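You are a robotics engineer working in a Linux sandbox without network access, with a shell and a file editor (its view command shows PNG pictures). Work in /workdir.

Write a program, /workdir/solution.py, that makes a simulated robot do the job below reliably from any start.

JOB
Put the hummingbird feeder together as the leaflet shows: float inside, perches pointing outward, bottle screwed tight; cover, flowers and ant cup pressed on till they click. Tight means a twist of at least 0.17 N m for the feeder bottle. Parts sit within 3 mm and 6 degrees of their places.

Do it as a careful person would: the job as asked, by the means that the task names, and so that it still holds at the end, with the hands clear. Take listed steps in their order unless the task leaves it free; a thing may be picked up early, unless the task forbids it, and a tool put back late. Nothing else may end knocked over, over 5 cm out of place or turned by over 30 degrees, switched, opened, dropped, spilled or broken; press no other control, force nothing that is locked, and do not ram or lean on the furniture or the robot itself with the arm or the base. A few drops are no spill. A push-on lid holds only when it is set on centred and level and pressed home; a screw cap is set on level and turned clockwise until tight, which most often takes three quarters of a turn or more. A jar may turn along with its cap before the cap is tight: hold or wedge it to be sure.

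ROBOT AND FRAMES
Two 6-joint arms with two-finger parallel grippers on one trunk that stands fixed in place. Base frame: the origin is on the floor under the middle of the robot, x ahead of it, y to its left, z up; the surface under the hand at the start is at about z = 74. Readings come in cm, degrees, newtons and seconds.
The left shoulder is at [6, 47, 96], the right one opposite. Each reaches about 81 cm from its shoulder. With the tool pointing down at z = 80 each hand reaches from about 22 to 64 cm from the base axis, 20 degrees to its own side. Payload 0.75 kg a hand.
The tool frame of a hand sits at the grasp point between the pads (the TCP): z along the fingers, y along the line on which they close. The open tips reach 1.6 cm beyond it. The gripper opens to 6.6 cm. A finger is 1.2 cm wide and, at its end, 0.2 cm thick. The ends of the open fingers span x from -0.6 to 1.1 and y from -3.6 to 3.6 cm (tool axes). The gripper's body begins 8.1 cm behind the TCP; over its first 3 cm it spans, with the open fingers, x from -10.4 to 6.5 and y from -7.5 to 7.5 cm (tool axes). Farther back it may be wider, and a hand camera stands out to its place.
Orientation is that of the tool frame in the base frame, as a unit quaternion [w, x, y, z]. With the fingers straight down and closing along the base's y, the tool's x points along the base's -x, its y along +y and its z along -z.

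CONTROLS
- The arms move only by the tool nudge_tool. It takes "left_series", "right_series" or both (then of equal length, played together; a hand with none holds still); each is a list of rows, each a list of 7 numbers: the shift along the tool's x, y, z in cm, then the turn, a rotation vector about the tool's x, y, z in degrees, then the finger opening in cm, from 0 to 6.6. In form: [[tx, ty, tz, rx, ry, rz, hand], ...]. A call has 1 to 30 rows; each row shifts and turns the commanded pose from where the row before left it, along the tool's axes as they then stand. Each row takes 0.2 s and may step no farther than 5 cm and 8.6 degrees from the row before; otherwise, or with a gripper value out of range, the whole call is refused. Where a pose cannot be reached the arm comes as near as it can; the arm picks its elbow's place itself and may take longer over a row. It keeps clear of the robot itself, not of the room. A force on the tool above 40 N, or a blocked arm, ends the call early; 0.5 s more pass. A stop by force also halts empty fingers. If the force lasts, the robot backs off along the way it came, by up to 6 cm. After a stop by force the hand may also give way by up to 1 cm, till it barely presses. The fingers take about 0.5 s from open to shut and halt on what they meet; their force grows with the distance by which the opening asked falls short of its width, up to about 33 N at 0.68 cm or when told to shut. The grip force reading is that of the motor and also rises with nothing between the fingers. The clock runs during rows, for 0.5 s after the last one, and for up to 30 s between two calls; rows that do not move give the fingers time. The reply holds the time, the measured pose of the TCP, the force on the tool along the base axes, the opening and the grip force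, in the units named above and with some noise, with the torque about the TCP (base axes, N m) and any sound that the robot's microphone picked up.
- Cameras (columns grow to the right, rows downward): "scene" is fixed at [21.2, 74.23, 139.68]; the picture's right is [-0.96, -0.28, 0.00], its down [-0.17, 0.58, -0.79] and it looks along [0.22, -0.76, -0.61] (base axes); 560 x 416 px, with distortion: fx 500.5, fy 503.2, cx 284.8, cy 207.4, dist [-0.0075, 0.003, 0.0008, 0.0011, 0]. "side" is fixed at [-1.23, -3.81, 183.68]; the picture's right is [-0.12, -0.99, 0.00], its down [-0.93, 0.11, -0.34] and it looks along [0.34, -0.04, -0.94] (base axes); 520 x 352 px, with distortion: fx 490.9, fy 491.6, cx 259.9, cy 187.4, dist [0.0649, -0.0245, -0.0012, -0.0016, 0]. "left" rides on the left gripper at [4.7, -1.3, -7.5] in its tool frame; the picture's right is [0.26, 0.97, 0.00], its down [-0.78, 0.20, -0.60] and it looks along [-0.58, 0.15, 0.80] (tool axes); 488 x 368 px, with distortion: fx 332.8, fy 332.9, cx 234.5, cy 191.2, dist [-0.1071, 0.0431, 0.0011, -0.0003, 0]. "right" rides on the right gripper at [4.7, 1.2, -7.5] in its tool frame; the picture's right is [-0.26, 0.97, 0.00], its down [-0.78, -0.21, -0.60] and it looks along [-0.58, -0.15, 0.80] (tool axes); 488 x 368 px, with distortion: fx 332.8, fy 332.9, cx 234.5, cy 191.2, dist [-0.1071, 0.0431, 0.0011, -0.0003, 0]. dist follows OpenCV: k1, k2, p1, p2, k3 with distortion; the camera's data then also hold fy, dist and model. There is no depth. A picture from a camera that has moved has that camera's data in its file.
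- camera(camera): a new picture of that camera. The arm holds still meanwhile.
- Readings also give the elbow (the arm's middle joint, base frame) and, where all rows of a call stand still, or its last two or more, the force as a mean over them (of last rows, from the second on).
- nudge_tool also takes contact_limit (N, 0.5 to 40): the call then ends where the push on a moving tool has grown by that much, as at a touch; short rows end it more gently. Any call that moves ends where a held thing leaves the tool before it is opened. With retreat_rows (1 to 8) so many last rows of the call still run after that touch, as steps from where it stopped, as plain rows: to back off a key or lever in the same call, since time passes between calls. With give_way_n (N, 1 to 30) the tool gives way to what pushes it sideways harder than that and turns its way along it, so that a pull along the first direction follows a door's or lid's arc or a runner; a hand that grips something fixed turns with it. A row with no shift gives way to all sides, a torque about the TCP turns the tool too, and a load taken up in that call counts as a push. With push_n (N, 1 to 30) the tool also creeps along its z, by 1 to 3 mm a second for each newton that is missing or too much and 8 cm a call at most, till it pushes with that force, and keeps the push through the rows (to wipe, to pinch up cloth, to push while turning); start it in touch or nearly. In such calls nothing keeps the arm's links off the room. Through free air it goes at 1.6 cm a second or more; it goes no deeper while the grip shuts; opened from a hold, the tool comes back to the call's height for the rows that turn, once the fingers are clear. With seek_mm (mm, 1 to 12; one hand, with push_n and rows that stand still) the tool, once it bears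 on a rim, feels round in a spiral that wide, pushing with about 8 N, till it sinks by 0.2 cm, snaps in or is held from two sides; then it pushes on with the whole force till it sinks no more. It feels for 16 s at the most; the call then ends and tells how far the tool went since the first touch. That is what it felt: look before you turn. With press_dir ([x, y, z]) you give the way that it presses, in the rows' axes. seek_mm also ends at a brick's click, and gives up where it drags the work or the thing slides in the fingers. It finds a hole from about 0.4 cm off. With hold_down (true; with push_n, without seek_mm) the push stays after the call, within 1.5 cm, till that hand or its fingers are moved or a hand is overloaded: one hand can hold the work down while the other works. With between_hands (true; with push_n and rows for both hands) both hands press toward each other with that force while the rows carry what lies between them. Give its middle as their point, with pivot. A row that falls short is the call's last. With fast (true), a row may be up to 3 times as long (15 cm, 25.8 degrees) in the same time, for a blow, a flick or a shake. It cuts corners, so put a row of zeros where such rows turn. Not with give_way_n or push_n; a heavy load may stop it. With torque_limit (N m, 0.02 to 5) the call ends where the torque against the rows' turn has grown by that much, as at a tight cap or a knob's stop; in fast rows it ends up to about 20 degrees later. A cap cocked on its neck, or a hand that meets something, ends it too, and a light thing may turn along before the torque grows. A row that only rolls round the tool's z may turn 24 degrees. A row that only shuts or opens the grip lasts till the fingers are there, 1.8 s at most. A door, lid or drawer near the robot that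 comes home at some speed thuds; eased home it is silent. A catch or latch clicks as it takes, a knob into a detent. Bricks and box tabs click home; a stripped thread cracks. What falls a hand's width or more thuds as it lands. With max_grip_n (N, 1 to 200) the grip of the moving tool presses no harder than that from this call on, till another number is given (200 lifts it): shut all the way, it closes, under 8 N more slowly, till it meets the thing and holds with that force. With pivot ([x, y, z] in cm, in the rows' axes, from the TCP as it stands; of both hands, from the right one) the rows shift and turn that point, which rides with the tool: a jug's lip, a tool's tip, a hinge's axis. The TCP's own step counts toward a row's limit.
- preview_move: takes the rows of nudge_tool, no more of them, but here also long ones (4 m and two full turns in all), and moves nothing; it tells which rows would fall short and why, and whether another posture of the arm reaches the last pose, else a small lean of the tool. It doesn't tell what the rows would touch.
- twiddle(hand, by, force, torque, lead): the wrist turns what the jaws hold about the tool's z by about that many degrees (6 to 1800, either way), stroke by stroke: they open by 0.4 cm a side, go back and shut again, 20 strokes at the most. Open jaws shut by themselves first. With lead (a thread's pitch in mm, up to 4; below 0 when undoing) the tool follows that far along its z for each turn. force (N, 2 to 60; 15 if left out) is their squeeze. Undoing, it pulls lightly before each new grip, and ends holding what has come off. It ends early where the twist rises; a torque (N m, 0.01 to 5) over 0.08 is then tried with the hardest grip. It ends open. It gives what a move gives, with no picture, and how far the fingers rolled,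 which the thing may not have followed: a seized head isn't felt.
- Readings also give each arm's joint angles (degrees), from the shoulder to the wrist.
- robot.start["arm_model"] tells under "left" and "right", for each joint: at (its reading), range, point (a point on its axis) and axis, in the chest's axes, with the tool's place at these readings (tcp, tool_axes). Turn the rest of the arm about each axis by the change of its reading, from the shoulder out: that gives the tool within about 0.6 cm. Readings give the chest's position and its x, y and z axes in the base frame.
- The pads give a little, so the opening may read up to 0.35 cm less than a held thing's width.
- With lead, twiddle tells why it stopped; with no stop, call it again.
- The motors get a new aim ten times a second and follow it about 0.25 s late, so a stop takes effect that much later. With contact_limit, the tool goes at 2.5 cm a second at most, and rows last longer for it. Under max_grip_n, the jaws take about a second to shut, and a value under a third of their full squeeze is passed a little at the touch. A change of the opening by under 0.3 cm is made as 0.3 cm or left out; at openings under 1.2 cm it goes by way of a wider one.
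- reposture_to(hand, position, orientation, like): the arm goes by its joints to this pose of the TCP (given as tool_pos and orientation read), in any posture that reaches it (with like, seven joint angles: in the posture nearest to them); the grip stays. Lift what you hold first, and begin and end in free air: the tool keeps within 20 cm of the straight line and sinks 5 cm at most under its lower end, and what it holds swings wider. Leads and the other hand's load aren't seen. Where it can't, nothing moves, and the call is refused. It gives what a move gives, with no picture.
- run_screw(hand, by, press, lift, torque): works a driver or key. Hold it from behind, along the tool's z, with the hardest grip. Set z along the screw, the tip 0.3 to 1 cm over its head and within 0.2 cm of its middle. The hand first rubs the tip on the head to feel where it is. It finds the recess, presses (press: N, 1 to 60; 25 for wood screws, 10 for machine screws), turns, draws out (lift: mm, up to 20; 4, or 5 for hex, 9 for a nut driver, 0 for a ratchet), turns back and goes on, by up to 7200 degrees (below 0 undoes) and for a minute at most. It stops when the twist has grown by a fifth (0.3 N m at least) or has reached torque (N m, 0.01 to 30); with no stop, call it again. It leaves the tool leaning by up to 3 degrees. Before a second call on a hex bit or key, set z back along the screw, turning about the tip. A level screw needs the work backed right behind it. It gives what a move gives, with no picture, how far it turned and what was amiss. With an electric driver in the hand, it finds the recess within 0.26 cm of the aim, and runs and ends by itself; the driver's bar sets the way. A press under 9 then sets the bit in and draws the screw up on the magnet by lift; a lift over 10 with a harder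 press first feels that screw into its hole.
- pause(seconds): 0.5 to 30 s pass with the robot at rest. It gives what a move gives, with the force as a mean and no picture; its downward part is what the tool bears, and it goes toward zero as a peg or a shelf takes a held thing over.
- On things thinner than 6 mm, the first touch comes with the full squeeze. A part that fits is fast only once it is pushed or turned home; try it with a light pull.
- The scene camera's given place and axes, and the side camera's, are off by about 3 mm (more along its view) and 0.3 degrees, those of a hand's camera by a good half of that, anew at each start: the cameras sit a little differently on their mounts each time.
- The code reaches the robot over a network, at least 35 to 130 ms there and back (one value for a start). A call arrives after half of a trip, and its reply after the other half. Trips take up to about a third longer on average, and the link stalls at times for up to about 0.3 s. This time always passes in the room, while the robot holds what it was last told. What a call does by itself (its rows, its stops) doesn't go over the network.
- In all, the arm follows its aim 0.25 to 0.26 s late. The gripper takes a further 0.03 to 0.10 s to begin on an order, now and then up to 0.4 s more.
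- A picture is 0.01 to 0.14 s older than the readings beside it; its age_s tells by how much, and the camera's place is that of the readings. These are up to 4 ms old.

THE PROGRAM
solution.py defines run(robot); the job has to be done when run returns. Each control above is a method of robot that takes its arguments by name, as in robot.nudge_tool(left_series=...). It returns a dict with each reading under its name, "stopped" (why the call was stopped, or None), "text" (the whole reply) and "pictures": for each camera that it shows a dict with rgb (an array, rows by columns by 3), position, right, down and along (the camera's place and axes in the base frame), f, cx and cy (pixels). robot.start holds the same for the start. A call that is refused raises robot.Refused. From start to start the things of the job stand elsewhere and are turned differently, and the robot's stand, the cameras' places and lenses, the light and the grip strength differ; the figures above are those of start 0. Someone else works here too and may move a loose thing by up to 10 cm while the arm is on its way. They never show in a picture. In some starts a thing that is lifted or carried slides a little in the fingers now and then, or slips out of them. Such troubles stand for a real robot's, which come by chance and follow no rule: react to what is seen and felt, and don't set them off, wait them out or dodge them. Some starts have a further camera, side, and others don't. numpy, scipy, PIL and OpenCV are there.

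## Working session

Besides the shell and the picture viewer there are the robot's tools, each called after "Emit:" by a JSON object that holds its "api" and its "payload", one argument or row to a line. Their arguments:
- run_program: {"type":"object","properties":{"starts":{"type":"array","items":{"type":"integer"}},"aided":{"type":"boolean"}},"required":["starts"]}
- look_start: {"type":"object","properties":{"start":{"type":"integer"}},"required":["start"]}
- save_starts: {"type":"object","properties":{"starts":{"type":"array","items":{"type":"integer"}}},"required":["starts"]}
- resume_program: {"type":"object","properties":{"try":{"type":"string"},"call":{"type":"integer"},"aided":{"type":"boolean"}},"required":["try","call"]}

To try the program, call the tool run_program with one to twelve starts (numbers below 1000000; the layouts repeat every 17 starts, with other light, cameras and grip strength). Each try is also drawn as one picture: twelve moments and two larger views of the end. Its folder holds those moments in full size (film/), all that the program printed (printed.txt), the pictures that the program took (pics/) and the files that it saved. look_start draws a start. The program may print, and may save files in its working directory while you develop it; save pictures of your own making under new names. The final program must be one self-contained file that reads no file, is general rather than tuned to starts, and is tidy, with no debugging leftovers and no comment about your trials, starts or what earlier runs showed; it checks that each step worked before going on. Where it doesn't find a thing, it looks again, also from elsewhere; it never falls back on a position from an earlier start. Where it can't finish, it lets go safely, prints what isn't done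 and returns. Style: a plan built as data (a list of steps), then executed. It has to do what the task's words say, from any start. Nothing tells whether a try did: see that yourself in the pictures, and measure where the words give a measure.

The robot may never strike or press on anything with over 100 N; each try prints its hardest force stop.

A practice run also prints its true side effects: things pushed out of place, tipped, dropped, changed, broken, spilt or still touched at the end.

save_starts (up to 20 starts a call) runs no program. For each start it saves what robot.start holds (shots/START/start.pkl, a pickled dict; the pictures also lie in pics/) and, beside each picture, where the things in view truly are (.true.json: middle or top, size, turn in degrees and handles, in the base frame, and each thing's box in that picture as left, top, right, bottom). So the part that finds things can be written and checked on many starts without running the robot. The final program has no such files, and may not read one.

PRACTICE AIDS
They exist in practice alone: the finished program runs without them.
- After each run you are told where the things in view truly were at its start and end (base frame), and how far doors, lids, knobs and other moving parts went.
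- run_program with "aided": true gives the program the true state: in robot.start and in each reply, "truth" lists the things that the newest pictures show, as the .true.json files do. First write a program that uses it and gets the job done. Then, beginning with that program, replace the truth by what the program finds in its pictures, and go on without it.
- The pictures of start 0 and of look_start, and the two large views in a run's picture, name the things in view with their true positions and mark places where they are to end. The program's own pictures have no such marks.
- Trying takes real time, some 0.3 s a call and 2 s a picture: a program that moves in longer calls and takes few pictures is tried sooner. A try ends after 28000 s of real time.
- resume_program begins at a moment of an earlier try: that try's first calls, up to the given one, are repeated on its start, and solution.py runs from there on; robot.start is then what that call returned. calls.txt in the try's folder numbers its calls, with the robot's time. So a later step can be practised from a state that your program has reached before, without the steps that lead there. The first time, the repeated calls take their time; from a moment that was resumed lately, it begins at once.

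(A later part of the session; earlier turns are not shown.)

```bash
cd /workdir && ls && cat state.py && cat build.sh && cat scratch/mix_a.txt | tail -30; ps aux | grep python | head
```

```text
__pycache__
a.txt
b.txt
build.sh
c1.py
cal1.py
cal2.py
cal_004_start13.pkl
cl.py
cov.py
data.py
dev.py
dry.py
e1.py
e2.py
e3.py
e4.py
ed.py
ex.py
exp.py
fake.py
feeder.py
fr1.py
fr2.py
fr3.py
g1.py
g2.py
g3.py
geo.py
h1.py
h2.py
h3.py
h4.py
k1.py
k2.py
k3.py
k4.py
k5.py
k6.py
lg.sh
lib.py
mix.py
mont.py
o1.py
o2.py
o3.py
o4.py
o5.py
o6.py
o7.py
o8.py
ov.py
p1.py
pics
plot.py
q1.py
q2.py
q3.py
q4.py
rp.py
runs
rv.py
scratch
sets.pkl
sh1.py
sh2.py
shots
solution.py
src
st2.py
start0
state.py
stats.py
t1.py
tools_up.py
variant.json
view
vis.py
xl.sh
"""pickling the workshop for resume"""
import pickle, numpy as np
def table(F): return {('k',i):k for i,k in enumerate(F.PARTS+F.BLOCKS)}
def save(F,S,path,extra=None):
    T={id(k):n for n,k in table(F).items()}; rb=S.arms[0].robot
    class P(pickle.Pickler):
        def persistent_id(s,o): return 'robot' if o is rb else T.get(id(o))
    P(open(path,'wb')).dump((S.__dict__,extra))
def restore(F,cls,robot,path):
    T=table(F)
    class U(pickle.Unpickler):
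        def persistent_load(s,n): return robot if n=='robot' else T[n]
    S=cls.__new__(cls); d,extra=U(open(path,'rb')).load(); S.__dict__.update(d)
    for a in S.arms: a.__dict__.setdefault('sounds',F.Counter())
    return S,extra
#!/bin/sh
cd /workdir; python - <<'P'
import glob
open('feeder.py','w').write('\n\n\n'.join(open(f).read().strip('\n') for f in sorted(glob.glob('src/*.py')))+'\n')
P
python -c "import feeder" && wc -l feeder.py
30 base 36,-3 floL8/8 covL7/7 floL7/7 floR7/7 floL8/8 floL15/15 perR23/15 perR33/5 perR18/20 perR2/2> perR28/10 botR45/45 screw53 antR7/7 25s
31 base 43,16 floL8/8 covL7/7 floL7/7 floL7/7 floL7/7 floL8/8 perL23/15 perL28/10 perR12/12> perL28/10 perR12/12> perL23/15 botL22/23 screw48 antR8/8> antL0/0 47s
32 base 39,-2 floL8/8 covL8/8 [-10 R 8/8 ->35,2] floL7/7 floL15/15 floL0/0 floL7/7 perR28/10 perR33/5 perR18/20 perL38/0 botR47/45 screw53 antR30/17> antR0/0 35s
33 base 32,3 floL0/0 covL7/7 floL7/7 floL7/7 floL7/7 floL15/15 perR28/10 perR23/15 perR38/0 perR12/12> perL23/15 botR0/0> botR45/45 screw51 antR0/0 30s
34 base 32,5 floL0/0 covL7/7 floL0/0 floL15/15 floL7/7 floL0/0 perR28/10 perR28/10 perR18/20 perR13/13> perL23/15 botR22/22 screw50 antR15/15 29s
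35 base 32,7 floL0/0 covL7/7 floR8/8 floL0/0 floL0/0 floL7/7 perR33/5 perL2/2> perL28/10 perR13/13> perL23/15 perR7/15> perL23/15 botR22/23 screw48 antR8/8 43s
36 base 40,-7 floL22/22 covL22/22 floR8/8 floL22/22 floR7/7 floL15/15 perR33/5 perR23/15 perR23/15 perR12/12> perR28/10 botR22/23 screw52 antR0/0 25s
37 base 41,13 floL0/0 covL0/0 [-10 L 15/15 ->36,7] floL7/7 floL7/7 floL15/15 floL7/7 perL28/10 perR33/5 perR2/2> perR38/0 perR22/22> perL23/15 botR17/17> botR45/45 screw50 antR15/15 41s
38 base 39,1 floL0/0 covL7/7 [-13 R 7/7 ->32,-0] floL7/7 floL7/7 floL15/15 floL7/7 perR28/10 perR28/10 perR2/2> perR28/10 perR2/2> perR23/15 botR30/60 screw53 antR8/8 42s
39 base 33,13 floL0/0 covL8/8 floL7/7 floL0/0 floL7/7 floL0/0 perR43/5 perL7/7> perL28/10 perL22/0> perL28/10 perR18/18> perL23/15 botR30/30 screw44 antR0/0> antL0/0 50s
40 base 51,9 floL8/8 covL8/8 floL7/7 floL7/7 floL15/15 floL15/15 [-120 L 8/8 ->50,54] perL28/10 perL33/5 perR12/12> perL28/10 perR2/2> perL33/5 botR45/45> botL38/53 screw45 antR15/15> antL0/0 58s
41 base 48,9 floL8/8 covL7/7 floL0/0 floL7/7 floL8/8 floL15/15 [-50 L 0/0 ->55,56] perL28/10 perL2/2> perL28/10 perR27/5> perL28/10 perR2/2> perL28/10 botR15/15> botL45/45 screw50 antR30/30> antL0/0 43s
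42 base 46,2 floL8/8 covL15/15 [-16 L 15/15 ->35,-1] floL15/15 floL15/15 floL8/8 floL8/8 perR23/15 perR28/10 perR23/15 perL58/6> perL28/10 botR45/45 screw54 antR0/0 26s
43 base 50,-0 floL23/23 covL23/23 [-25 L 23/23 ->56,51] floL7/7 floL7/7 floL7/7 floL7/7 perL28/10 perR2/2> perL28/10 perR2/2> perL28/10 perR2/2> perL28/10 botR15/15> botL45/45 screw51 antR0/0> antL0/0 50s
44 base 29,6 floL0/0 covL7/7 floL8/8 floL7/7 floL15/15 floL7/7 perL28/10 perR38/0 perL2/2> perL28/10 perR15/15> perR23/15 botR40/53 screw47 antR7/7 30s
45 base 34,13 floL0/0 covL8/8 [-11 L 15/15 ->31,7] floL7/7 floL7/7 floL7/7 floL7/7 perL23/15 perR33/5 perR22/22> perL28/10 perR8/20> perL28/10 botR0/0> botR45/45 screw47 antR8/8 35s
46 base 40,-1 floL8/8 covL7/7 floL0/0 floR15/15 floL7/7 floL8/8 [-67 R 7/7 ->50,-53] perR28/10 perR23/15 perR28/10 perL2/2> perR28/10 botR22/23 screw45 antR0/0 29s
47 base 42,-1 floL15/15 covL15/15 [-11 R 8/8 ->38,-5] floR0/0 floL7/7 floL15/15 floL22/22 perR23/15 perR28/10 perR33/5 perR7/7> perR28/10 botR45/45 screw53 antR0/0 25s
48 base 37,18 floL15/15 covL7/7 [-7 L 15/15 ->31,12] floL7/7 floL7/7 floL7/7 floL7/7 perR38/0 perR2/2> perR2/2> perR2/2> perR2/2> perR2/2> perR2/2> perR2/2> perR2/2> !!! endless (set perch 2 in, pointing outward) 52s
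49 base 42,-2 floL15/15 covL15/15 [-16 R 8/8 ->35,-2] floL0/0 floL7/7 floL8/8 floL15/15 perR23/15 perR23/15 perR18/20 perR28/10 botR40/53 screw53 antR15/15 30s
50 base 37,4 floL15/15 covL7/7 floL7/7 floL15/15 floL0/0 floL7/7 perR33/5 perR28/10 perR2/2> perL23/15 perR2/2> perL28/10 botR45/45 screw52 antR7/7 36s
51 base 43,2 floL8/8 covL7/7 [-11 L 8/8 ->32,3] floL0/0 floL0/0 floL7/7 floL7/7 perR28/10 perR23/15 perR23/15 perR23/15 botR22/22 screw52 antR8/8 32s
52 base 35,8 floL0/0 covL7/7 floR7/7 floL8/8 floL0/0 floL15/15 [-47 R 15/15 ->48,-44] perR18/20 perR33/5 perR22/0> perR28/10 perL7/7> perR23/15 botR22/23 screw42 antR23/23> antR0/0 42s
53 base 38,-6 floL15/15 covL15/15 floL7/7 floL15/15 floL15/15 floL38/38 perR28/10 perR2/2> perR28/10 perR3/3> perR28/10 perR17/17> perR28/10 botR22/23 screw52 antR15/15 27s
54 base 35,13 floL0/0 covL0/0 [-9 L 15/15 ->32,7] floL8/8 floL0/0 floL7/7 floL7/7 perL23/15 perR33/5 perR2/30> perL28/10 perR12/12> perL28/10 botR0/0> botR45/45 screw48 antR22/22> antR15/15 38s
55 base 43,5 floL0/0 covL7/7 [-7 L 7/7 ->41,4] floL7/7 floR7/7 floL7/7 floL8/8 perL23/15 perR33/5 perR18/18> perL28/10 perR17/17> perL23/15 botR0/0> botR45/45 screw56 antR15/15 35s
56 base 36,10 floL0/0 covL7/7 floL7/7 floL7/7 floL7/7 floL7/7 [-13 R 22/22 ->48,-37] perR23/15 perR23/15 perR3/3> perR28/10 perL2/2> perR23/15 botR22/22 screw43 antR0/0 31s
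57 base 51,7 floL8/8 covL8/8 floL8/8 floL15/15 floL15/15 floL22/22 [-157 L 7/7 ->44,20] perL23/15 perR2/2> perL28/10 perR38/10> perL28/10 perR8/8> perL28/10 botR45/45> botL45/45 screw47 antR15/15> antL0/0 48s
58 base 41,10 floL0/0 covL7/7 [-11 L 8/8 ->35,2] floL7/7 floL7/7 floL7/7 floL30/30 perR33/5 perR15/15> perR28/10 perR26/26> perR23/15 perR35/30> perR23/15 botR45/45 screw53 antR7/7 35s
59 base 44,4 floL7/7 covL7/7 [-12 L 15/15 ->35,10] floR7/7 floL0/0 floL7/7 floL37/37 [-7 L 7/7 ->35,4] perR23/15 perR2/2> perR23/15 perR2/2> perR18/20 perL26/26> perL28/10 botR0/0> botR45/45 screw52 antR7/7 44s
agent    11280  0.0  0.0   4320  2640 ?        S    06:01   0:00 grep python
```

```bash
cd /workdir && wc -l src/* && cat src/70_planner.py
```

```text
   145 src/00_geometry.py
   190 src/10_parts.py
   244 src/20_arm.py
   203 src/30_vision.py
   206 src/35_recognition.py
    50 src/40_calibration.py
   132 src/50_room.py
   231 src/60_scene.py
   287 src/70_planner.py
   181 src/80_skills.py
   240 src/90_assembly.py
  2109 total
# ---------------------------------------------------------------- choosing arm, grasp and goal

HOVER = 5.0
OVER_BOTTLE = 19.0
WRIST_SWEEP = 16.0
RELAY_COST = 4.0


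@cache
def grasps(kind):
    """All poses of the tool on a part in which the fingers fit round it, and the grip of each."""
    poses, grips = [], []
    for grip in kind.grips:
        across = unit(np.cross(Z + 1e-6 * Y, grip.axes))
        frames = np.array([pose_from([x, y, np.cross(x, y)], grip.centre) for x, y in zip(across, grip.axes)])
        tools = frames[:, None, None] @ turn(Y, np.arange(-180, 180, grip.step))[:, None] @ about_z(2) @ shift(grip.depth * Z - PAD)
        tools = tools.reshape(-1, 4, 4)
        for gap in (grip.width + 0.4, grip.gap):
            hand = np.vstack([finger(gap, side, z) for side in (-1, 1) for z in np.arange(1.6, -6, -0.3)] + [HAND_BODY])
            tools = tools[kind.bulk.distance(apply(tools, hand)).min(1) > 0.02]
        poses += list(tools)
        grips += [grip] * len(tools)
    return np.array(poses), grips


@dataclass
class Goals:
    """The poses in which a thing may end, the height from which it is lowered and the force that presses it home."""
    poses: np.ndarray
    lift: float
    force: float = 0

    @classmethod
    def of(cls, joint, poses):
        return cls(poses, joint.depth + 2.3, joint.force)


@dataclass
class Move:
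    """One carry: an arm takes a thing with a grasp and brings it to a goal, a seat or a spot on the table.

    A part that is let go over the table comes to `rest` in a pose of its own.
    """
    cost: float
    arm: Arm = None
    thing: Thing = None
    grasp: np.ndarray = None
    grip: Grip = None
    goal: np.ndarray = None
    rest: np.ndarray = None
    source: np.ndarray = None


class Planner(Scene):
    """Weighs up the ways of bringing a part somewhere; poses of the tool that have led to trouble are `shunned`."""

    def __init__(self, robot):
        super().__init__(robot)
        self.shunned = []

    @staticmethod
    def strain(arm, tools):
        """How awkward these poses of the tool are: far from upright or near the ends of the joints' travel."""
        tilt = angle_between(axis_of(tools), -Z)
        cost = np.full(tilt.shape, np.inf)
        cost[tilt < 62] = (tilt[tilt < 62] / 28) ** 2 + 2 * near_ends(arm.solve(tools[tilt < 62]), [10, 12, 25, 40, 15, 25])
        return cost

    def effort(self, arm, tools, grips, lift, obstacles):
        """The cost of having the tool in these poses, with room to come and go, to shut and to lift the part."""
        cost, mounted = self.strain(arm, tools), [thing for thing in obstacles if thing.holder is self.feeder]
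        for pose in self.shunned:
            cost += 4 * (norm(origin(tools) - origin(pose)) < 2) * (np.sum(tools[..., :3, :3] * pose[:3, :3], (-2, -1)) > 2.9)
        for grip in set(grips):
            chosen = np.isfinite(cost) & [other is grip for other in grips]
            _, first, same = np.unique(np.int32(np.round(tools[chosen][:, :3].reshape(-1, 12) * 50 + 0.123)), axis=0,
                                       return_index=True, return_inverse=True)
            poses, room, risk = tools[chosen][first], np.ones(len(first)), 0
            checks = [(way, grip.gap, obstacles, 0) for way in
                      (poses, poses @ shift(-2 * Z), poses @ shift(-HOVER * Z), shift(lift * Z) @ poses)]
            for way, gap, things, margin in checks + [(poses, grip.width, mounted, 0.24)] * bool(mounted):
                postures = arm.solve(way)
                risk = np.maximum(risk, 8 * near_ends(postures, [4, 5, 14, 10, 5, 8]))
                room[np.isinf(risk)] = 0
                for part in np.array_split(np.flatnonzero(room > 0.1), 1 + len(poses) // 200):
                    room[part] = np.minimum(room[part], self.clearance(arm, postures[part], gap, things) - margin)
            cost[chosen] += np.where(room > 0.1, 2 * (1 - room) ** 2 + risk, np.inf)[same.ravel()]
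        return cost

    def fetching(self, arm, thing):
        """The cost of each grasp on a thing where it lies."""
        poses, grips = grasps(thing.kind)
        others = [other for other in self.obstacles(arm) if other is not thing]
        return self.effort(arm, thing.pose @ poses, grips, 3, others) + [grip.cost for grip in grips]

    def seating(self, arm, thing, goals, chosen):
        """The cost of each goal with each chosen grasp; a part is best held toward the camera and pressed from above."""
        poses, grips = grasps(thing.kind)
        tools = goals.poses[:, None] @ poses[chosen]
        unseen = np.maximum(0.2 - apply(inv(poses[chosen]), thing.kind.looks.centre)[:, 0, 0], 0)
        aslant = (goals.force + 5) / 32 * (angle_between(axis_of(tools), -Z) / 30) ** 4
        points = apply(goals.poses, np.vstack([thing.kind.bulk.points, self.load_points(thing)]))
        cramped = self.room_for(points, self.obstacles(thing, arm, self.feeder)[1:]) < 0.4
        cost = self.effort(arm, tools, [grips[k] for k in chosen], goals.lift, self.obstacles(thing, arm))
        return np.where(cramped[:, None], np.inf, cost + unseen + aslant)

    def direct(self, thing, goals):
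        """The best single carry of a thing to one of the goals."""
        poses, grips = grasps(thing.kind)
        best = Move(np.inf)
        for arm in self.arms:
            fetch = np.where([grip.firm for grip in grips], self.fetching(arm, thing), np.inf)
            usable = np.flatnonzero(fetch < min(best.cost, fetch.min() + 6))
            if len(usable):
                cost = fetch[usable] + self.seating(arm, thing, goals, usable)
                goal, index = np.unravel_index(cost.argmin(), cost.shape)
                if cost.min() < best.cost:
                    best = Move(cost.min(), arm, thing, poses[usable[index]], grips[usable[index]], goals.poses[goal])
        return best

    def free_spots(self, spared, inset, step=2):
        """Spots on the table top and the free room round each."""
        spots = grid(np.arange(max(self.table[0, 0], 20) + inset, self.table[1, 0] - inset, step),
                     np.arange(self.table[0, 1] + inset, self.table[1, 1] - inset, step), [TABLE])
        spots = spots[[self.on_table_top(spot) for spot in spots]]
        room = np.full(len(spots), 99.0)
        for obstacle in self.obstacles(*spared)[2:]:
            hull = cv2.convexHull(np.float32(apply(obstacle.pose, obstacle.kind.bulk.points)[:, :2]))
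            room = np.minimum(room, [-cv2.pointPolygonTest(hull, tuple(map(float, spot[:2])), True) for spot in spots])
        return spots, room

    def places_for(self, thing):
        """Free places on the table: the poses in which to let a thing go, those it comes to rest in, and their cost."""
        kind = thing.kind
        spots, room = self.free_spots([thing], 5 + kind.looks.radius)
        crowded = np.maximum(kind.looks.radius + 6 - room, 0) ** 2 / 8 + np.where(room < kind.looks.radius + 1.5, np.inf, 0)
        crowded += norm(spots - thing.centre) / 60
        reach = np.array([stretch(arm, spots, 48) for arm in self.arms])
        chosen = {index for score in (*reach, reach.sum(0)) for index in spread_out(spots, score + crowded, 2, 5)}
        if not chosen:
            raise Trouble(f'there is no room for the {kind.name}')
        places = [(spots[index], crowded[index], yaw, drop) for index in chosen for yaw in about_z(12) for drop in kind.drops]
        let_go, resting = (on_table(kind, np.array([shift(spot) @ yaw @ drop[k] @ shift(-kind.looks.centre)
                                                    for spot, _, yaw, drop in places])) for k in (0, 1))
        return let_go, resting, np.array([crowd + angle_between(drop[0][2, :3], drop[1][2, :3]) / 40 for _, crowd, _, drop in places])

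    def over_table(self, arm, kind, places):
        """The cost of each grasp on a part in each of these free places."""
        poses, grips = grasps(kind)
        hands = np.array([apply(pose, np.vstack([finger(grip.gap, -1, 1.6), finger(grip.gap, 1, 1.6), HAND_BODY]))
                          for pose, grip in zip(poses, grips)])
        levels, same = np.unique(places[:, 2].round(3), axis=0, return_inverse=True)
        lowest = (hands @ levels[:, :3].T + levels[:, 3] - TABLE - np.r_[np.zeros(12), np.full(len(HAND_BODY), 0.6)][:, None]).min(1)
        place, index = np.nonzero(lowest.T[same.ravel()] > 0.15)
        cost = np.full((len(places), len(poses)), np.inf)
        cost[place, index] = self.strain(arm, places[place] @ poses[index])
        return cost

    def relay(self, thing, goals):
        """The best first carry of a series that lays a part down and takes it anew till it can go to a goal."""
        poses, grips = grasps(thing.kind)
        let_go, resting, penalty = self.places_for(thing)
        penalty, extra = penalty + RELAY_COST, np.array([grip.cost for grip in grips])
        firm, seat = np.flatnonzero([grip.firm for grip in grips]), np.full((2, len(grips)), np.inf)
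        for k, arm in enumerate(self.arms):
            seat[k, firm] = self.seating(arm, thing, goals, firm).min(0)
        put, take = ([self.over_table(arm, thing.kind, places) for arm in self.arms] for places in (let_go, resting))
        onward = np.full(len(let_go), np.inf)
        for _ in range(3):
            held = [np.minimum(seat[k], (put[k] + (onward + penalty)[:, None]).min(0)) for k in range(2)]
            onward = np.min([(take[k] + held[k] + extra).min(1) for k in range(2)], 0)

        def among_obstacles(arm, pose, strain, other_costs):
            few = np.argsort(strain + other_costs)[:40]
            cost = other_costs[few] + self.effort(arm, pose @ poses[few], [grips[i] for i in few], 3, self.obstacles(thing, arm))
            return cost.min(), few[cost.argmin()]

        best = Move(np.inf)
        for k, arm in enumerate(self.arms):
            fetch = self.fetching(arm, thing)
            hope = (fetch + put[k]).min(1) + penalty + onward
            for place in np.argsort(hope)[:40]:
                if hope[place] < best.cost - 1:
                    cost, index = among_obstacles(arm, let_go[place], put[k][place], fetch)
                    cost += penalty[place] + min(among_obstacles(taker, resting[place], take[j][place], held[j] + extra)[0]
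                                                 for j, taker in enumerate(self.arms))
                    if cost < best.cost:
                        best = Move(cost, arm, thing, poses[index], grips[index], let_go[place], resting[place])
        return best

    def next_move(self, things, goals):
        """A good carry for one of the things: straight to a goal if that is easy enough."""
        best = Move(np.inf)
        for plan, good_enough in ((self.direct, 3), (self.relay, 12)):
            for thing in sorted(things, key=lambda thing: norm(thing.centre - self.feeder.centre)):
                best = min(best, plan(thing, goals), key=lambda move: move.cost)
                if best.cost < good_enough:
                    break
            if best.cost < 8:
                break
        return best

    def clearing(self, things, goals):
        """The carry that lays aside another loose part, if that keeps the hands from these things or their goals."""
        def gap(other):
            return min(other.distance(thing.centre[None])[0] for thing in (*things, self.feeder))

        for other in sorted((part for kind in PARTS[1:] for part in self.loose(kind) if part not in things), key=gap)[:4]:
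            self.things.remove(other)
            freed = self.next_move(things, goals).arm
            self.things.append(other)
            if freed:
                _, resting, cost = self.places_for(other)
                move = self.direct(other, Goals(resting[cost < cost.min() + 1], 3))
                move.rest = move.goal
                return move
        return Move(np.inf)

    def site_cost(self, spots, joints):
        """A rough measure of how hard it is to put on these kinds of part while the feeder stands on the spots."""
        onto, cost = np.array([stretch(arm, spots, 51) for arm in self.arms]), np.zeros(len(spots))
        for part in (part for joint in joints for part in self.loose(joint.kind)):
            fetch = np.array([stretch(arm, part.centre, 55) for arm in self.arms])
            cost += np.minimum((fetch[:, None] + onto).min(0) - fetch.min(), onto.min(0) + 2 * RELAY_COST)
        if BOTTLE_IN_NECK in joints:
            above = shift(spots * [1, 1, 0] + (TABLE + OVER_BOTTLE + 1) * Z) @ DOWN @ about_z(2)[:, None]
            cost += np.min([30 * stretch(arm, spots, 53) + 50 * np.isnan(arm.solve(above)[..., 0]).all(0) for arm in self.arms], 0)
            cost += 20 * np.maximum(WRIST_SWEEP - self.room_for(origin(above[0])[:, None] + 4 * Z, self.furniture[2:]), 0)
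        return cost

    def hindrance(self, site, joints):
        """How much is in the way of the hands at the empty seats while the feeder stands in this pose."""
        home, self.feeder.pose, cost = self.feeder.pose, site, 0
        for joint in joints:
            part, firm = Thing(joint.kind, site), np.flatnonzero([grip.firm for grip in grasps(joint.kind)[1]])
            for poses in self.empty_seats(joint):
                easiest = min(self.seating(arm, part, Goals.of(joint, poses[::3]), firm).min() for arm in self.arms)
                cost += np.clip(easiest - RELAY_COST, 0, 40)
        self.feeder.pose = home
        return cost

    def better_site(self, joints, later):
        """The carry of the feeder to a place that suits the joints better; its cost is net of that gain.

        Those that come `later` count only as far as they would spare it a second carry.
        """
        feeder = self.feeder
        spots, room = self.free_spots([feeder], 9, step=1)
        headroom = self.room_for(spots[:, None] + 12 * Z, self.furniture[2:] + self.tall_things(feeder))
        cramped = np.where(room > 9.6, np.square(np.maximum([13 - room, 18 - headroom, 33 - spots[:, 0]], 0)).sum(0) / 4, np.inf)
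        spots, cramped = np.vstack([spots, feeder.centre]), np.r_[cramped, 0]
        afterwards = self.site_cost(spots, later)
        cost = self.site_cost(spots, joints) + cramped + np.minimum(afterwards - (afterwards + cramped).min(), 3 * RELAY_COST)
        cost = cost[:-1] - cost[-1] - (self.hindrance(feeder.pose, joints) if self.feeder_stands_flat() else 500)
        best = Move(np.inf)
        for index in spread_out(spots, cost, 8, 4):
            if cost[index] < min(best.cost - 1, -RELAY_COST):
                move = self.direct(feeder, Goals(shift(spots[index]) @ about_z(12), 3))
                if move.cost + cost[index] < best.cost:
                    move.cost += cost[index] + self.hindrance(move.goal, joints)
                    best = min(best, move, key=lambda move: move.cost)
        return best


def near_ends(postures, margins):
    """A cost that grows to 1 for each joint as it crosses its margin to an end of its travel."""
    inside = np.maximum(1 - np.minimum(postures - JOINT_LOW, JOINT_HIGH - postures) / margins, 0)
    return np.nan_to_num(np.square(inside).sum(-1), nan=np.inf, posinf=np.inf)


def distance_from(arm, spots):
    return norm((spots - arm.shoulder)[..., :2])


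def stretch(arm, spots, easy):
    """A cost that grows as spots lie farther from an arm's shoulder than is easy, or very close to it."""
    distance = distance_from(arm, spots)
    return (distance - np.clip(distance, 43, easy)) ** 2 / 50


def spread_out(spots, cost, count, apart):
    """The indices of the cheapest few spots that lie well apart."""
    chosen = []
    for index in np.argsort(cost)[:np.isfinite(cost).sum()]:
        if len(chosen) < count and all(norm(spots[index] - spots[other]) >= apart for other in chosen):
            chosen.append(index)
    return chosen
```

```bash
cd /workdir && cat src/80_skills.py src/90_assembly.py
```

```text
# ---------------------------------------------------------------- handling parts

PROBES = turn(Z, 137.5 * np.arange(8))[:, :3, 0] * np.r_[0, np.linspace(0.15, 0.32, 7)][:, None]


class Handler(Planner):
    """Takes parts, carries them, sets them down and pushes them into their seats."""

    def __init__(self, robot):
        super().__init__(robot)
        self.move = self.venture = None

    def go_to(self, arm, pose):
        posture = arm.solve(pose)
        if np.isnan(posture).any():
            raise Trouble(f'the {arm.hand} arm cannot reach that far')
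        self.go(arm, posture)

    def pick(self, move):
        """Takes a thing and lifts it; False if it has turned out to lie otherwise than was thought."""
        arm, thing, planned = move.arm, move.thing, move.thing.pose
        self.use(arm)
        self.venture = planned @ move.grasp
        arm.opening = arm.gap = move.grip.gap
        self.go(arm, self.side_step(arm, thing.pose @ move.grasp @ shift(-HOVER * Z), marks_of(thing)))
        views = []
        for distance in (2.5, 0):
            views.append(self.photograph(arm))
            if not self.locate(thing, views) and (distance or not self.locate(thing, views[:1])):
                self.inspect(arm, thing)
                return False
            change = twist_to(planned, thing.pose)
            if norm(change[:3]) > 1 or norm(change[3:]) > 12:
                return False
            goal = thing.pose @ move.grasp
            if distance:
                self.go_to(arm, goal @ shift(-HOVER * Z))
            arm.slide(goal @ shift(-distance * Z))
        arm.tip = PAD
        arm.settle(goal, 0.15)
        arm.grip(0)
        if not self.holds(move):
            self.shunned.append(goal)
            self.let_go(move)
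            thing.lost = True
            raise Trouble(f'the fingers missed the {thing.kind.name}')
        self.move, self.venture, move.source = move, move.goal @ move.grasp, thing.pose
        thing.give_to(arm)
        arm.retreat(shift(3 * Z) @ arm.pose)
        self.check_held(move)
        return True

    @staticmethod
    def holds(move):
        return max(move.grip.width - 0.5, 0.05) < move.arm.gap < move.grip.width + 0.25

    def check_held(self, move):
        """Makes sure that the part is still in the hand and measures how it lies there; returns the picture."""
        if not self.holds(move):
            raise Trouble(f'the {move.thing.kind.name} is not between the fingers as it should be')
        view, thing = self.photograph(move.arm), move.thing
        if self.measure_held(view, thing).share < 0.25 and in_sight(view, thing.kind, thing.pose, self.sight(view, thing)[1]) > 0.3:
            raise Trouble(f'the {thing.kind.name} has turned in the fingers')
        return view

    def let_go(self, move, holder=None):
        """Opens the hand and draws it back; over the table it opens wide, so that nothing stays hooked on a finger."""
        arm, wide = move.arm, min(move.grip.gap + 2.5 * (holder is None), OPEN)
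        move.thing.give_to(holder)
        self.move = self.venture = None
        arm.grip(move.grip.gap)
        for back in (1.5, HOVER - 1.5):
            self.open_if_free(arm, wide, move.thing)
            arm.retreat(arm.pose @ shift(-back * Z))
        self.open_if_free(arm, wide, move.thing)

    def lay_down(self, move):
        arm, thing = move.arm, move.thing
        self.go_to(arm, shift(3 * Z) @ move.goal @ inv(thing.place))
        self.measure_held(self.photograph(arm), thing)
        arm.slide(shift(0.1 * Z) @ move.goal @ inv(thing.place))
        thing.lost = True
        self.let_go(move)
        thing.pose = move.goal if move.rest is None else move.rest

    def put_aside(self, move):
        """Lays a part that could not be brought to its goal on a free spot close by, or back where it was."""
        arm, thing = move.arm, move.thing
        arm.retreat(shift(2.5 * Z) @ arm.pose)
        let_go, resting, cost = self.places_for(thing)
        let_go, resting = (np.concatenate([poses, [move.source]]) for poses in (let_go, resting))
        cost = np.r_[cost + norm(origin(let_go[:-1]) - thing.centre) / 8 + self.random.uniform(0, 1, len(cost)), 8]
        cost += np.minimum(self.effort(arm, let_go @ inv(thing.place), [move.grip], 3, self.obstacles(arm)), 99)
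        move.goal, move.rest = let_go[cost.argmin()], resting[cost.argmin()]
        self.lay_down(move)

    def recover(self):
        """Gets the hands empty and clear after a mishap."""
        move = self.move
        if self.venture is not None:
            self.shunned.append(self.venture)
            self.venture = None
        if move:
            move.arm.grip(0)
            if move.arm.gap > min(0.5 * move.grip.width, 0.15):
                self.put_aside(move)
            else:
                move.thing.give_to(None)
                move.thing.pose, move.thing.lost, self.move = on_table(move.thing.kind, move.thing.pose), True, None
        for arm in self.arms:
            if self.clearance(arm, arm.q[None], arm.gap, self.obstacles(arm))[0] < 0.5:
                arm.retreat(arm.pose @ shift(-3 * Z))

    def line_up(self, move, seat, depth):
        """Holds a part just over the mouth of its seat, by pictures of both; returns the tool's pose at home."""
        arm, thing, feeder = move.arm, move.thing, self.feeder

        def goal(height):
            return feeder.pose @ seat @ shift(height * Z) @ inv(thing.place)

        bottom = thing.kind.bulk.low[2] * Z
        marks = np.vstack([apply(seat, lathe((1.2, depth), sides=12) + bottom), FEEDER_MARKS])
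        for _ in range(4):
            self.go(arm, self.side_step(arm, goal(depth + 2), apply(feeder.pose, marks)))
            before = feeder.pose
            if not self.locate(feeder, [self.check_held(move)]):
                self.inspect(arm, feeder)
            elif norm(origin(before) - origin(feeder.pose)) < 1:
                break
        self.go_to(arm, goal(depth + 2))
        arm.slide(goal(depth + 0.6))
        self.locate(feeder, [self.check_held(move)])
        arm.tip = apply(thing.place, bottom)[0]
        return goal(0)

    @staticmethod
    def sink(arm, home, joint):
        """Lowers the held part till it is home or on the rim, pressing harder where it sticks.

        Returns its height over `home` and whether it has clicked.
        """
        height, push, firm, snaps = -arm.miss(home)[2], 0, False, arm.sounds['snap']
        for _ in range(40):
            inside = joint.has_entered(height)
            if firm:
                arm.press(push)
            else:
                arm.lean(shift((height - (0.4 if inside and height > 0.6 else 0.22)) * Z) @ home, push)
            progress, height = height + arm.miss(home)[2], -arm.miss(home)[2]
            if arm.sounds['snap'] > snaps or height < (-0.5 if joint.force else 0.15):
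                break
            if progress > 0.06:
                continue
            if firm or inside and arm.force[2] > 5:
                firm, push = True, push + 2.5 if firm else 9
                if push > joint.force + 2:
                    break
            elif push < (12 if inside else 4 if arm.force[2] < 3 else 1):
                push += 1.5
            else:
                break
        arm.lean(arm.pose, 0)
        return height, arm.sounds['snap'] > snaps

    def insert(self, move, seat, joint):
        """Puts the held part into its seat and lets go. Where it meets the rim, it tries spots round about."""
        arm = move.arm
        for _ in range(3):
            home, height = self.line_up(move, seat, joint.depth), joint.depth
            for aside in apply(turn(Z, self.random.uniform(0, 360)), PROBES):
                arm.settle(shift(aside + (height + 0.5) * Z) @ home, 0.06)
                height, clicked = self.sink(arm, shift(aside) @ home, joint)
                if clicked if joint.clicks else -0.45 < height < 0.43 * joint.depth:
                    self.let_go(move, self.feeder)
                    move.thing.place = seat
                    return
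                if joint.has_entered(height) or height > joint.depth + 0.6:
                    break
                arm.retreat(shift(0.6 * Z) @ arm.pose)
            arm.retreat(shift((joint.depth + 2 + arm.miss(home)[2]) * Z) @ arm.pose)
        raise Trouble(f'the {move.thing.kind.name} does not go home')
# ---------------------------------------------------------------- the assembly

SEATED_WITHIN = np.array([0.35, 0.35, 0.35, 8, 8, 15])
THREAD_TURN = 900
THREAD_PITCH = 0.3
AMPLY_TIGHT = 0.17 + 0.06
LOW_ON_BOTTLE = 9.6
WRIST_FRICTION = 0.05


class Assembler(Handler):
    """The steps of the leaflet. Each can be begun again after a mishap."""

    def __init__(self, robot):
        super().__init__(robot)
        self.screwed = 0

    def nearest_arm(self, thing):
        return min(self.arms, key=lambda arm: distance_from(arm, thing.centre) + 0.2 * norm(origin(arm.pose) - thing.centre))

    def update(self, kind):
        """Looks for all things that are not where they were, and sweeps the table if no part of this kind is known."""
        for thing in [thing for thing in self.things if thing.lost]:
            self.inspect(self.nearest_arm(thing), thing)
        if not self.loose(kind):
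            aside = self.random.uniform(0, 8)
            self.discover(kind, [view for arm in self.arms for view in self.sweep(arm, aside)])
        if not self.loose(kind):
            raise Trouble(f'no {kind.name} is to be seen')

    def mount(self, joint, count=1):
        """Puts on parts of a kind until `count` of them sit."""
        kind = joint.kind
        for _ in range(8):
            if len(self.mounted(kind)) >= count:
                return
            self.update(kind)
            parts, goals = self.loose(kind), Goals.of(joint, np.concatenate(self.empty_seats(joint)))
            seated = [part for part in parts if norm(twist_to(part.pose, goals.poses) / SEATED_WITHIN).min() < 1]
            if seated and not joint.clicks:
                seated[0].give_to(self.feeder)
                continue
            move = self.next_move(parts, goals)
            if move.arm is None:
                move = self.clearing(parts, goals)
            if move.arm is None:
                for part in parts:
                    part.lost = True
                if self.cover_seat is not None:
                    self.bring_within_reach([joint])
                raise Trouble(f'no hand can bring the {kind.name} to its place')
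            seat = inv(self.feeder.pose) @ move.goal
            if not self.pick(move):
                continue
            if move.rest is not None:
                self.lay_down(move)
                continue
            self.insert(move, seat, joint)
            if not joint.clicks and not self.confirm(move.arm, move.thing):
                raise Trouble(f'the {kind.name} does not sit in its place')
        if len(self.mounted(kind)) < count:
            raise Trouble(f'the {kind.name} could not be taken')

    def confirm(self, arm, thing):
        """Looks at a part in its seat; if two pictures show that it is not there, it counts as loose and lost."""
        postures, verdicts = [], []
        while True not in verdicts and verdicts.count(False) < 2 and len(verdicts) < 6:
            if verdicts:
                points = np.vstack([marks_of(thing), apply(self.feeder.pose, FEEDER_MARKS[:12])])
                postures.append(self.viewpoint(arm, points, (20, 28), postures, past=self.tall_things(thing)))
                self.go(arm, postures[-1])
            view = self.photograph(arm)
            verdicts.append(self.sits(view, thing) if self.locate(self.feeder, [view]) else None)
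        if True not in verdicts and False in verdicts:
            thing.give_to(None)
            thing.lost = True
        return not thing.lost

    def close_base(self):
        """Presses the cover on; from then on base and cover are one thing."""
        feeder = self.feeder
        if self.cover_seat is None:
            self.mount(COVER_ON_BASE)
            self.things = [thing for thing in self.things if thing.holder is not feeder]
            self.cover_seat = COVER_ON_BASE.seats[0]
            feeder.kind = covered_base(self.cover_seat)
        arm = self.nearest_arm(feeder)
        self.use(arm)
        self.go(arm, self.viewpoint(arm, apply(feeder.pose, FEEDER_MARKS), (20, 25), slant=30))
        view = self.photograph(arm)
        for _ in range(3):
            if not self.locate(feeder, [view]):
                self.inspect(arm, feeder)
                raise Trouble('the feeder has moved')
            cover = fit([self.sight(view, feeder)], COVER, feeder.pose @ self.cover_seat, np.r_[SEATED[:3], 0.01, 0.01, 3], (4, 3, 2))
            self.cover_seat = COVER_ON_BASE.seats[0] @ turn(Z, rotvec(inv(feeder.pose) @ cover.pose)[2])
            feeder.kind = covered_base(self.cover_seat)

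    def bring_within_reach(self, joints, later=(), gain=6):
        """Moves the feeder by its neck if that makes the parts which are still to come easier to put on."""
        for _ in range(4):
            self.update(joints[0].kind)
            move = self.better_site(joints, later)
            if move.cost > -gain:
                break
            if self.pick(move):
                self.lay_down(move)
                self.inspect(move.arm, self.feeder)
                break
        if not self.feeder_stands_flat():
            self.feeder.lost = True
            raise Trouble('the feeder does not stand flat on the table')

    def tighten_bottle(self):
        """Screws the bottle in from above while pressing down, which keeps the feeder from turning along."""
        feeder, bottle = self.feeder, self.mounted(BOTTLE)[0]
        arm = min(self.arms, key=lambda arm: distance_from(arm, feeder.centre))
        self.use(arm)
        arm.opening, arm.gap, arm.tip = OPEN, OPEN, np.zeros(3)

        def wound_back(height):
            tools = feeder.pose @ shift(height * Z) @ about_z(72) @ DOWN
            return tools[np.nan_to_num(np.abs(arm.solve(tools)[:, 5] + 158), nan=999).argmin()]

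        self.go(arm, self.side_step(arm, wound_back(OVER_BOTTLE), apply(feeder.pose, FEEDER_MARKS)))
        if not self.locate(feeder, [self.photograph(arm)]):
            self.inspect(arm, feeder)
        self.go_to(arm, wound_back(OVER_BOTTLE))
        arm.slide(wound_back(LOW_ON_BOTTLE))
        for _ in range(6):
            arm.follow([arm.solve(wound_back(LOW_ON_BOTTLE))])
            self.locate(feeder, [self.photograph(arm)])
            arm.settle(wound_back(LOW_ON_BOTTLE), 0.1)
            turned, twist = self.stroke(arm)
            self.screwed += turned
            bottle.place = shift(-THREAD_PITCH * min(self.screwed, THREAD_TURN) / 360 * Z) @ BOTTLE_IN_NECK.seats[0]
            if twist > AMPLY_TIGHT:
                break
        arm.retreat(shift((OVER_BOTTLE - LOW_ON_BOTTLE) * Z) @ arm.pose)
        feeder.lost = True
        if twist < AMPLY_TIGHT or self.screwed < 0.6 * THREAD_TURN:
            raise Trouble(f'the bottle has a twist of {twist:.2f} N m after {self.screwed:.0f} degrees')

    def stroke(self, arm):
        """One turn of the wrist with the bottle; returns how far it went and the twist that it ended with."""
        arm.grip(0)
        start, twist = arm.q[5], 0
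        try:
            if abs(arm.gap - 5.1) > 0.4:
                raise Trouble('the fingers missed the bottle')
            arm.press(10, steps=3)
            if arm.send(np.tile([0, 0, 0, 0, 0, 12], (int((135 - start) / 12), 1)), torque_limit=0.12)['stopped']:
                arm.aim = arm.q - arm.play(arm.q)[0]
                twist = self.last_twist(arm)
            arm.lean(arm.pose, 0)
        finally:
            arm.grip(OPEN)
        return arm.q[5] - start, twist

    @staticmethod
    def last_twist(arm):
        """Turns on in small steps, pressing ever harder, till the bottle is tight or the wrist is at its end."""
        twist = 0
        for force in (12, 15, 18, 21):
            arm.press(force, steps=3)
            for _ in range(7):
                if twist > AMPLY_TIGHT or arm.q[5] > 160:
                    return twist
                arm.insist([[0, 0, 0, 0, 0, 4]])
                first = arm.torque[2]
                arm.send(np.zeros((1, 6)))
                twist = min(first, arm.torque[2]) - WRIST_FRICTION
        return twist

    def check_perches(self):
        """Looks whether the perches, which fit loosely, are still in place, and puts back any that is not."""
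        arm = self.nearest_arm(self.feeder)
        self.use(arm)
        for perch in self.mounted(PERCH):
            self.confirm(arm, perch)
        self.mount(PERCH_IN_LUG, PERCH.count)

    def check_catches(self):
        if any(arm.sounds['pop'] for arm in self.arms):
            raise Trouble('a part was heard to spring out of its catch')

    def withdraw(self):
        for arm in self.arms:
            self.park(arm)


@dataclass
class Step:
    name: str
    action: callable
    arguments: tuple = ()


AFTER_FLOWERS = (PERCH_IN_LUG, BOTTLE_IN_NECK, CUP_ON_STUD)
PLAN = [
    Step('find the parts', Assembler.survey),
    Step('set the float on its pin', Assembler.mount, (FLOAT_ON_PIN,)),
    Step('press the cover on', Assembler.close_base),
    Step('stand the feeder where the flowers reach it', Assembler.bring_within_reach, ([FLOWER_IN_COVER], AFTER_FLOWERS)),
    *(Step(f'press flower {count} on', Assembler.mount, (FLOWER_IN_COVER, count)) for count in (1, 2, 3, 4)),
    Step('stand the feeder where the other parts reach it', Assembler.bring_within_reach, (AFTER_FLOWERS,)),
    *(Step(f'set perch {count} in, pointing outward', Assembler.mount, (PERCH_IN_LUG, count)) for count in (1, 2, 3, 4)),
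    Step('stand the feeder where the bottle can be screwed in', Assembler.bring_within_reach, (AFTER_FLOWERS[1:], (), 30)),
    Step('set the bottle into the neck', Assembler.mount, (BOTTLE_IN_NECK,)),
    Step('screw the bottle tight', Assembler.tighten_bottle),
    Step('press the ant cup on', Assembler.mount, (CUP_ON_STUD,)),
    Step('check the perches', Assembler.check_perches),
    Step('check that the catches have held', Assembler.check_catches),
    Step('take the hands away', Assembler.withdraw),
]
ATTEMPTS = 8


def succeeds(robot, action, *arguments):
    try:
        action(*arguments)
        return True
    except (Trouble, robot.Refused) as trouble:
        print(f'  {trouble}')
        return False


def carry_out(robot, assembler, step):
    return any(succeeds(robot, assembler.recover) and succeeds(robot, step.action, assembler, *step.arguments)
               for _ in range(ATTEMPTS))


def run(robot):
    assembler = Assembler(robot)
    for index, step in enumerate(PLAN):
        if not carry_out(robot, assembler, step):
            carry_out(robot, assembler, PLAN[-1])
            print('Not done:', '; '.join(step.name for step in PLAN[index:]))
            return
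    print('The feeder is assembled.')
```

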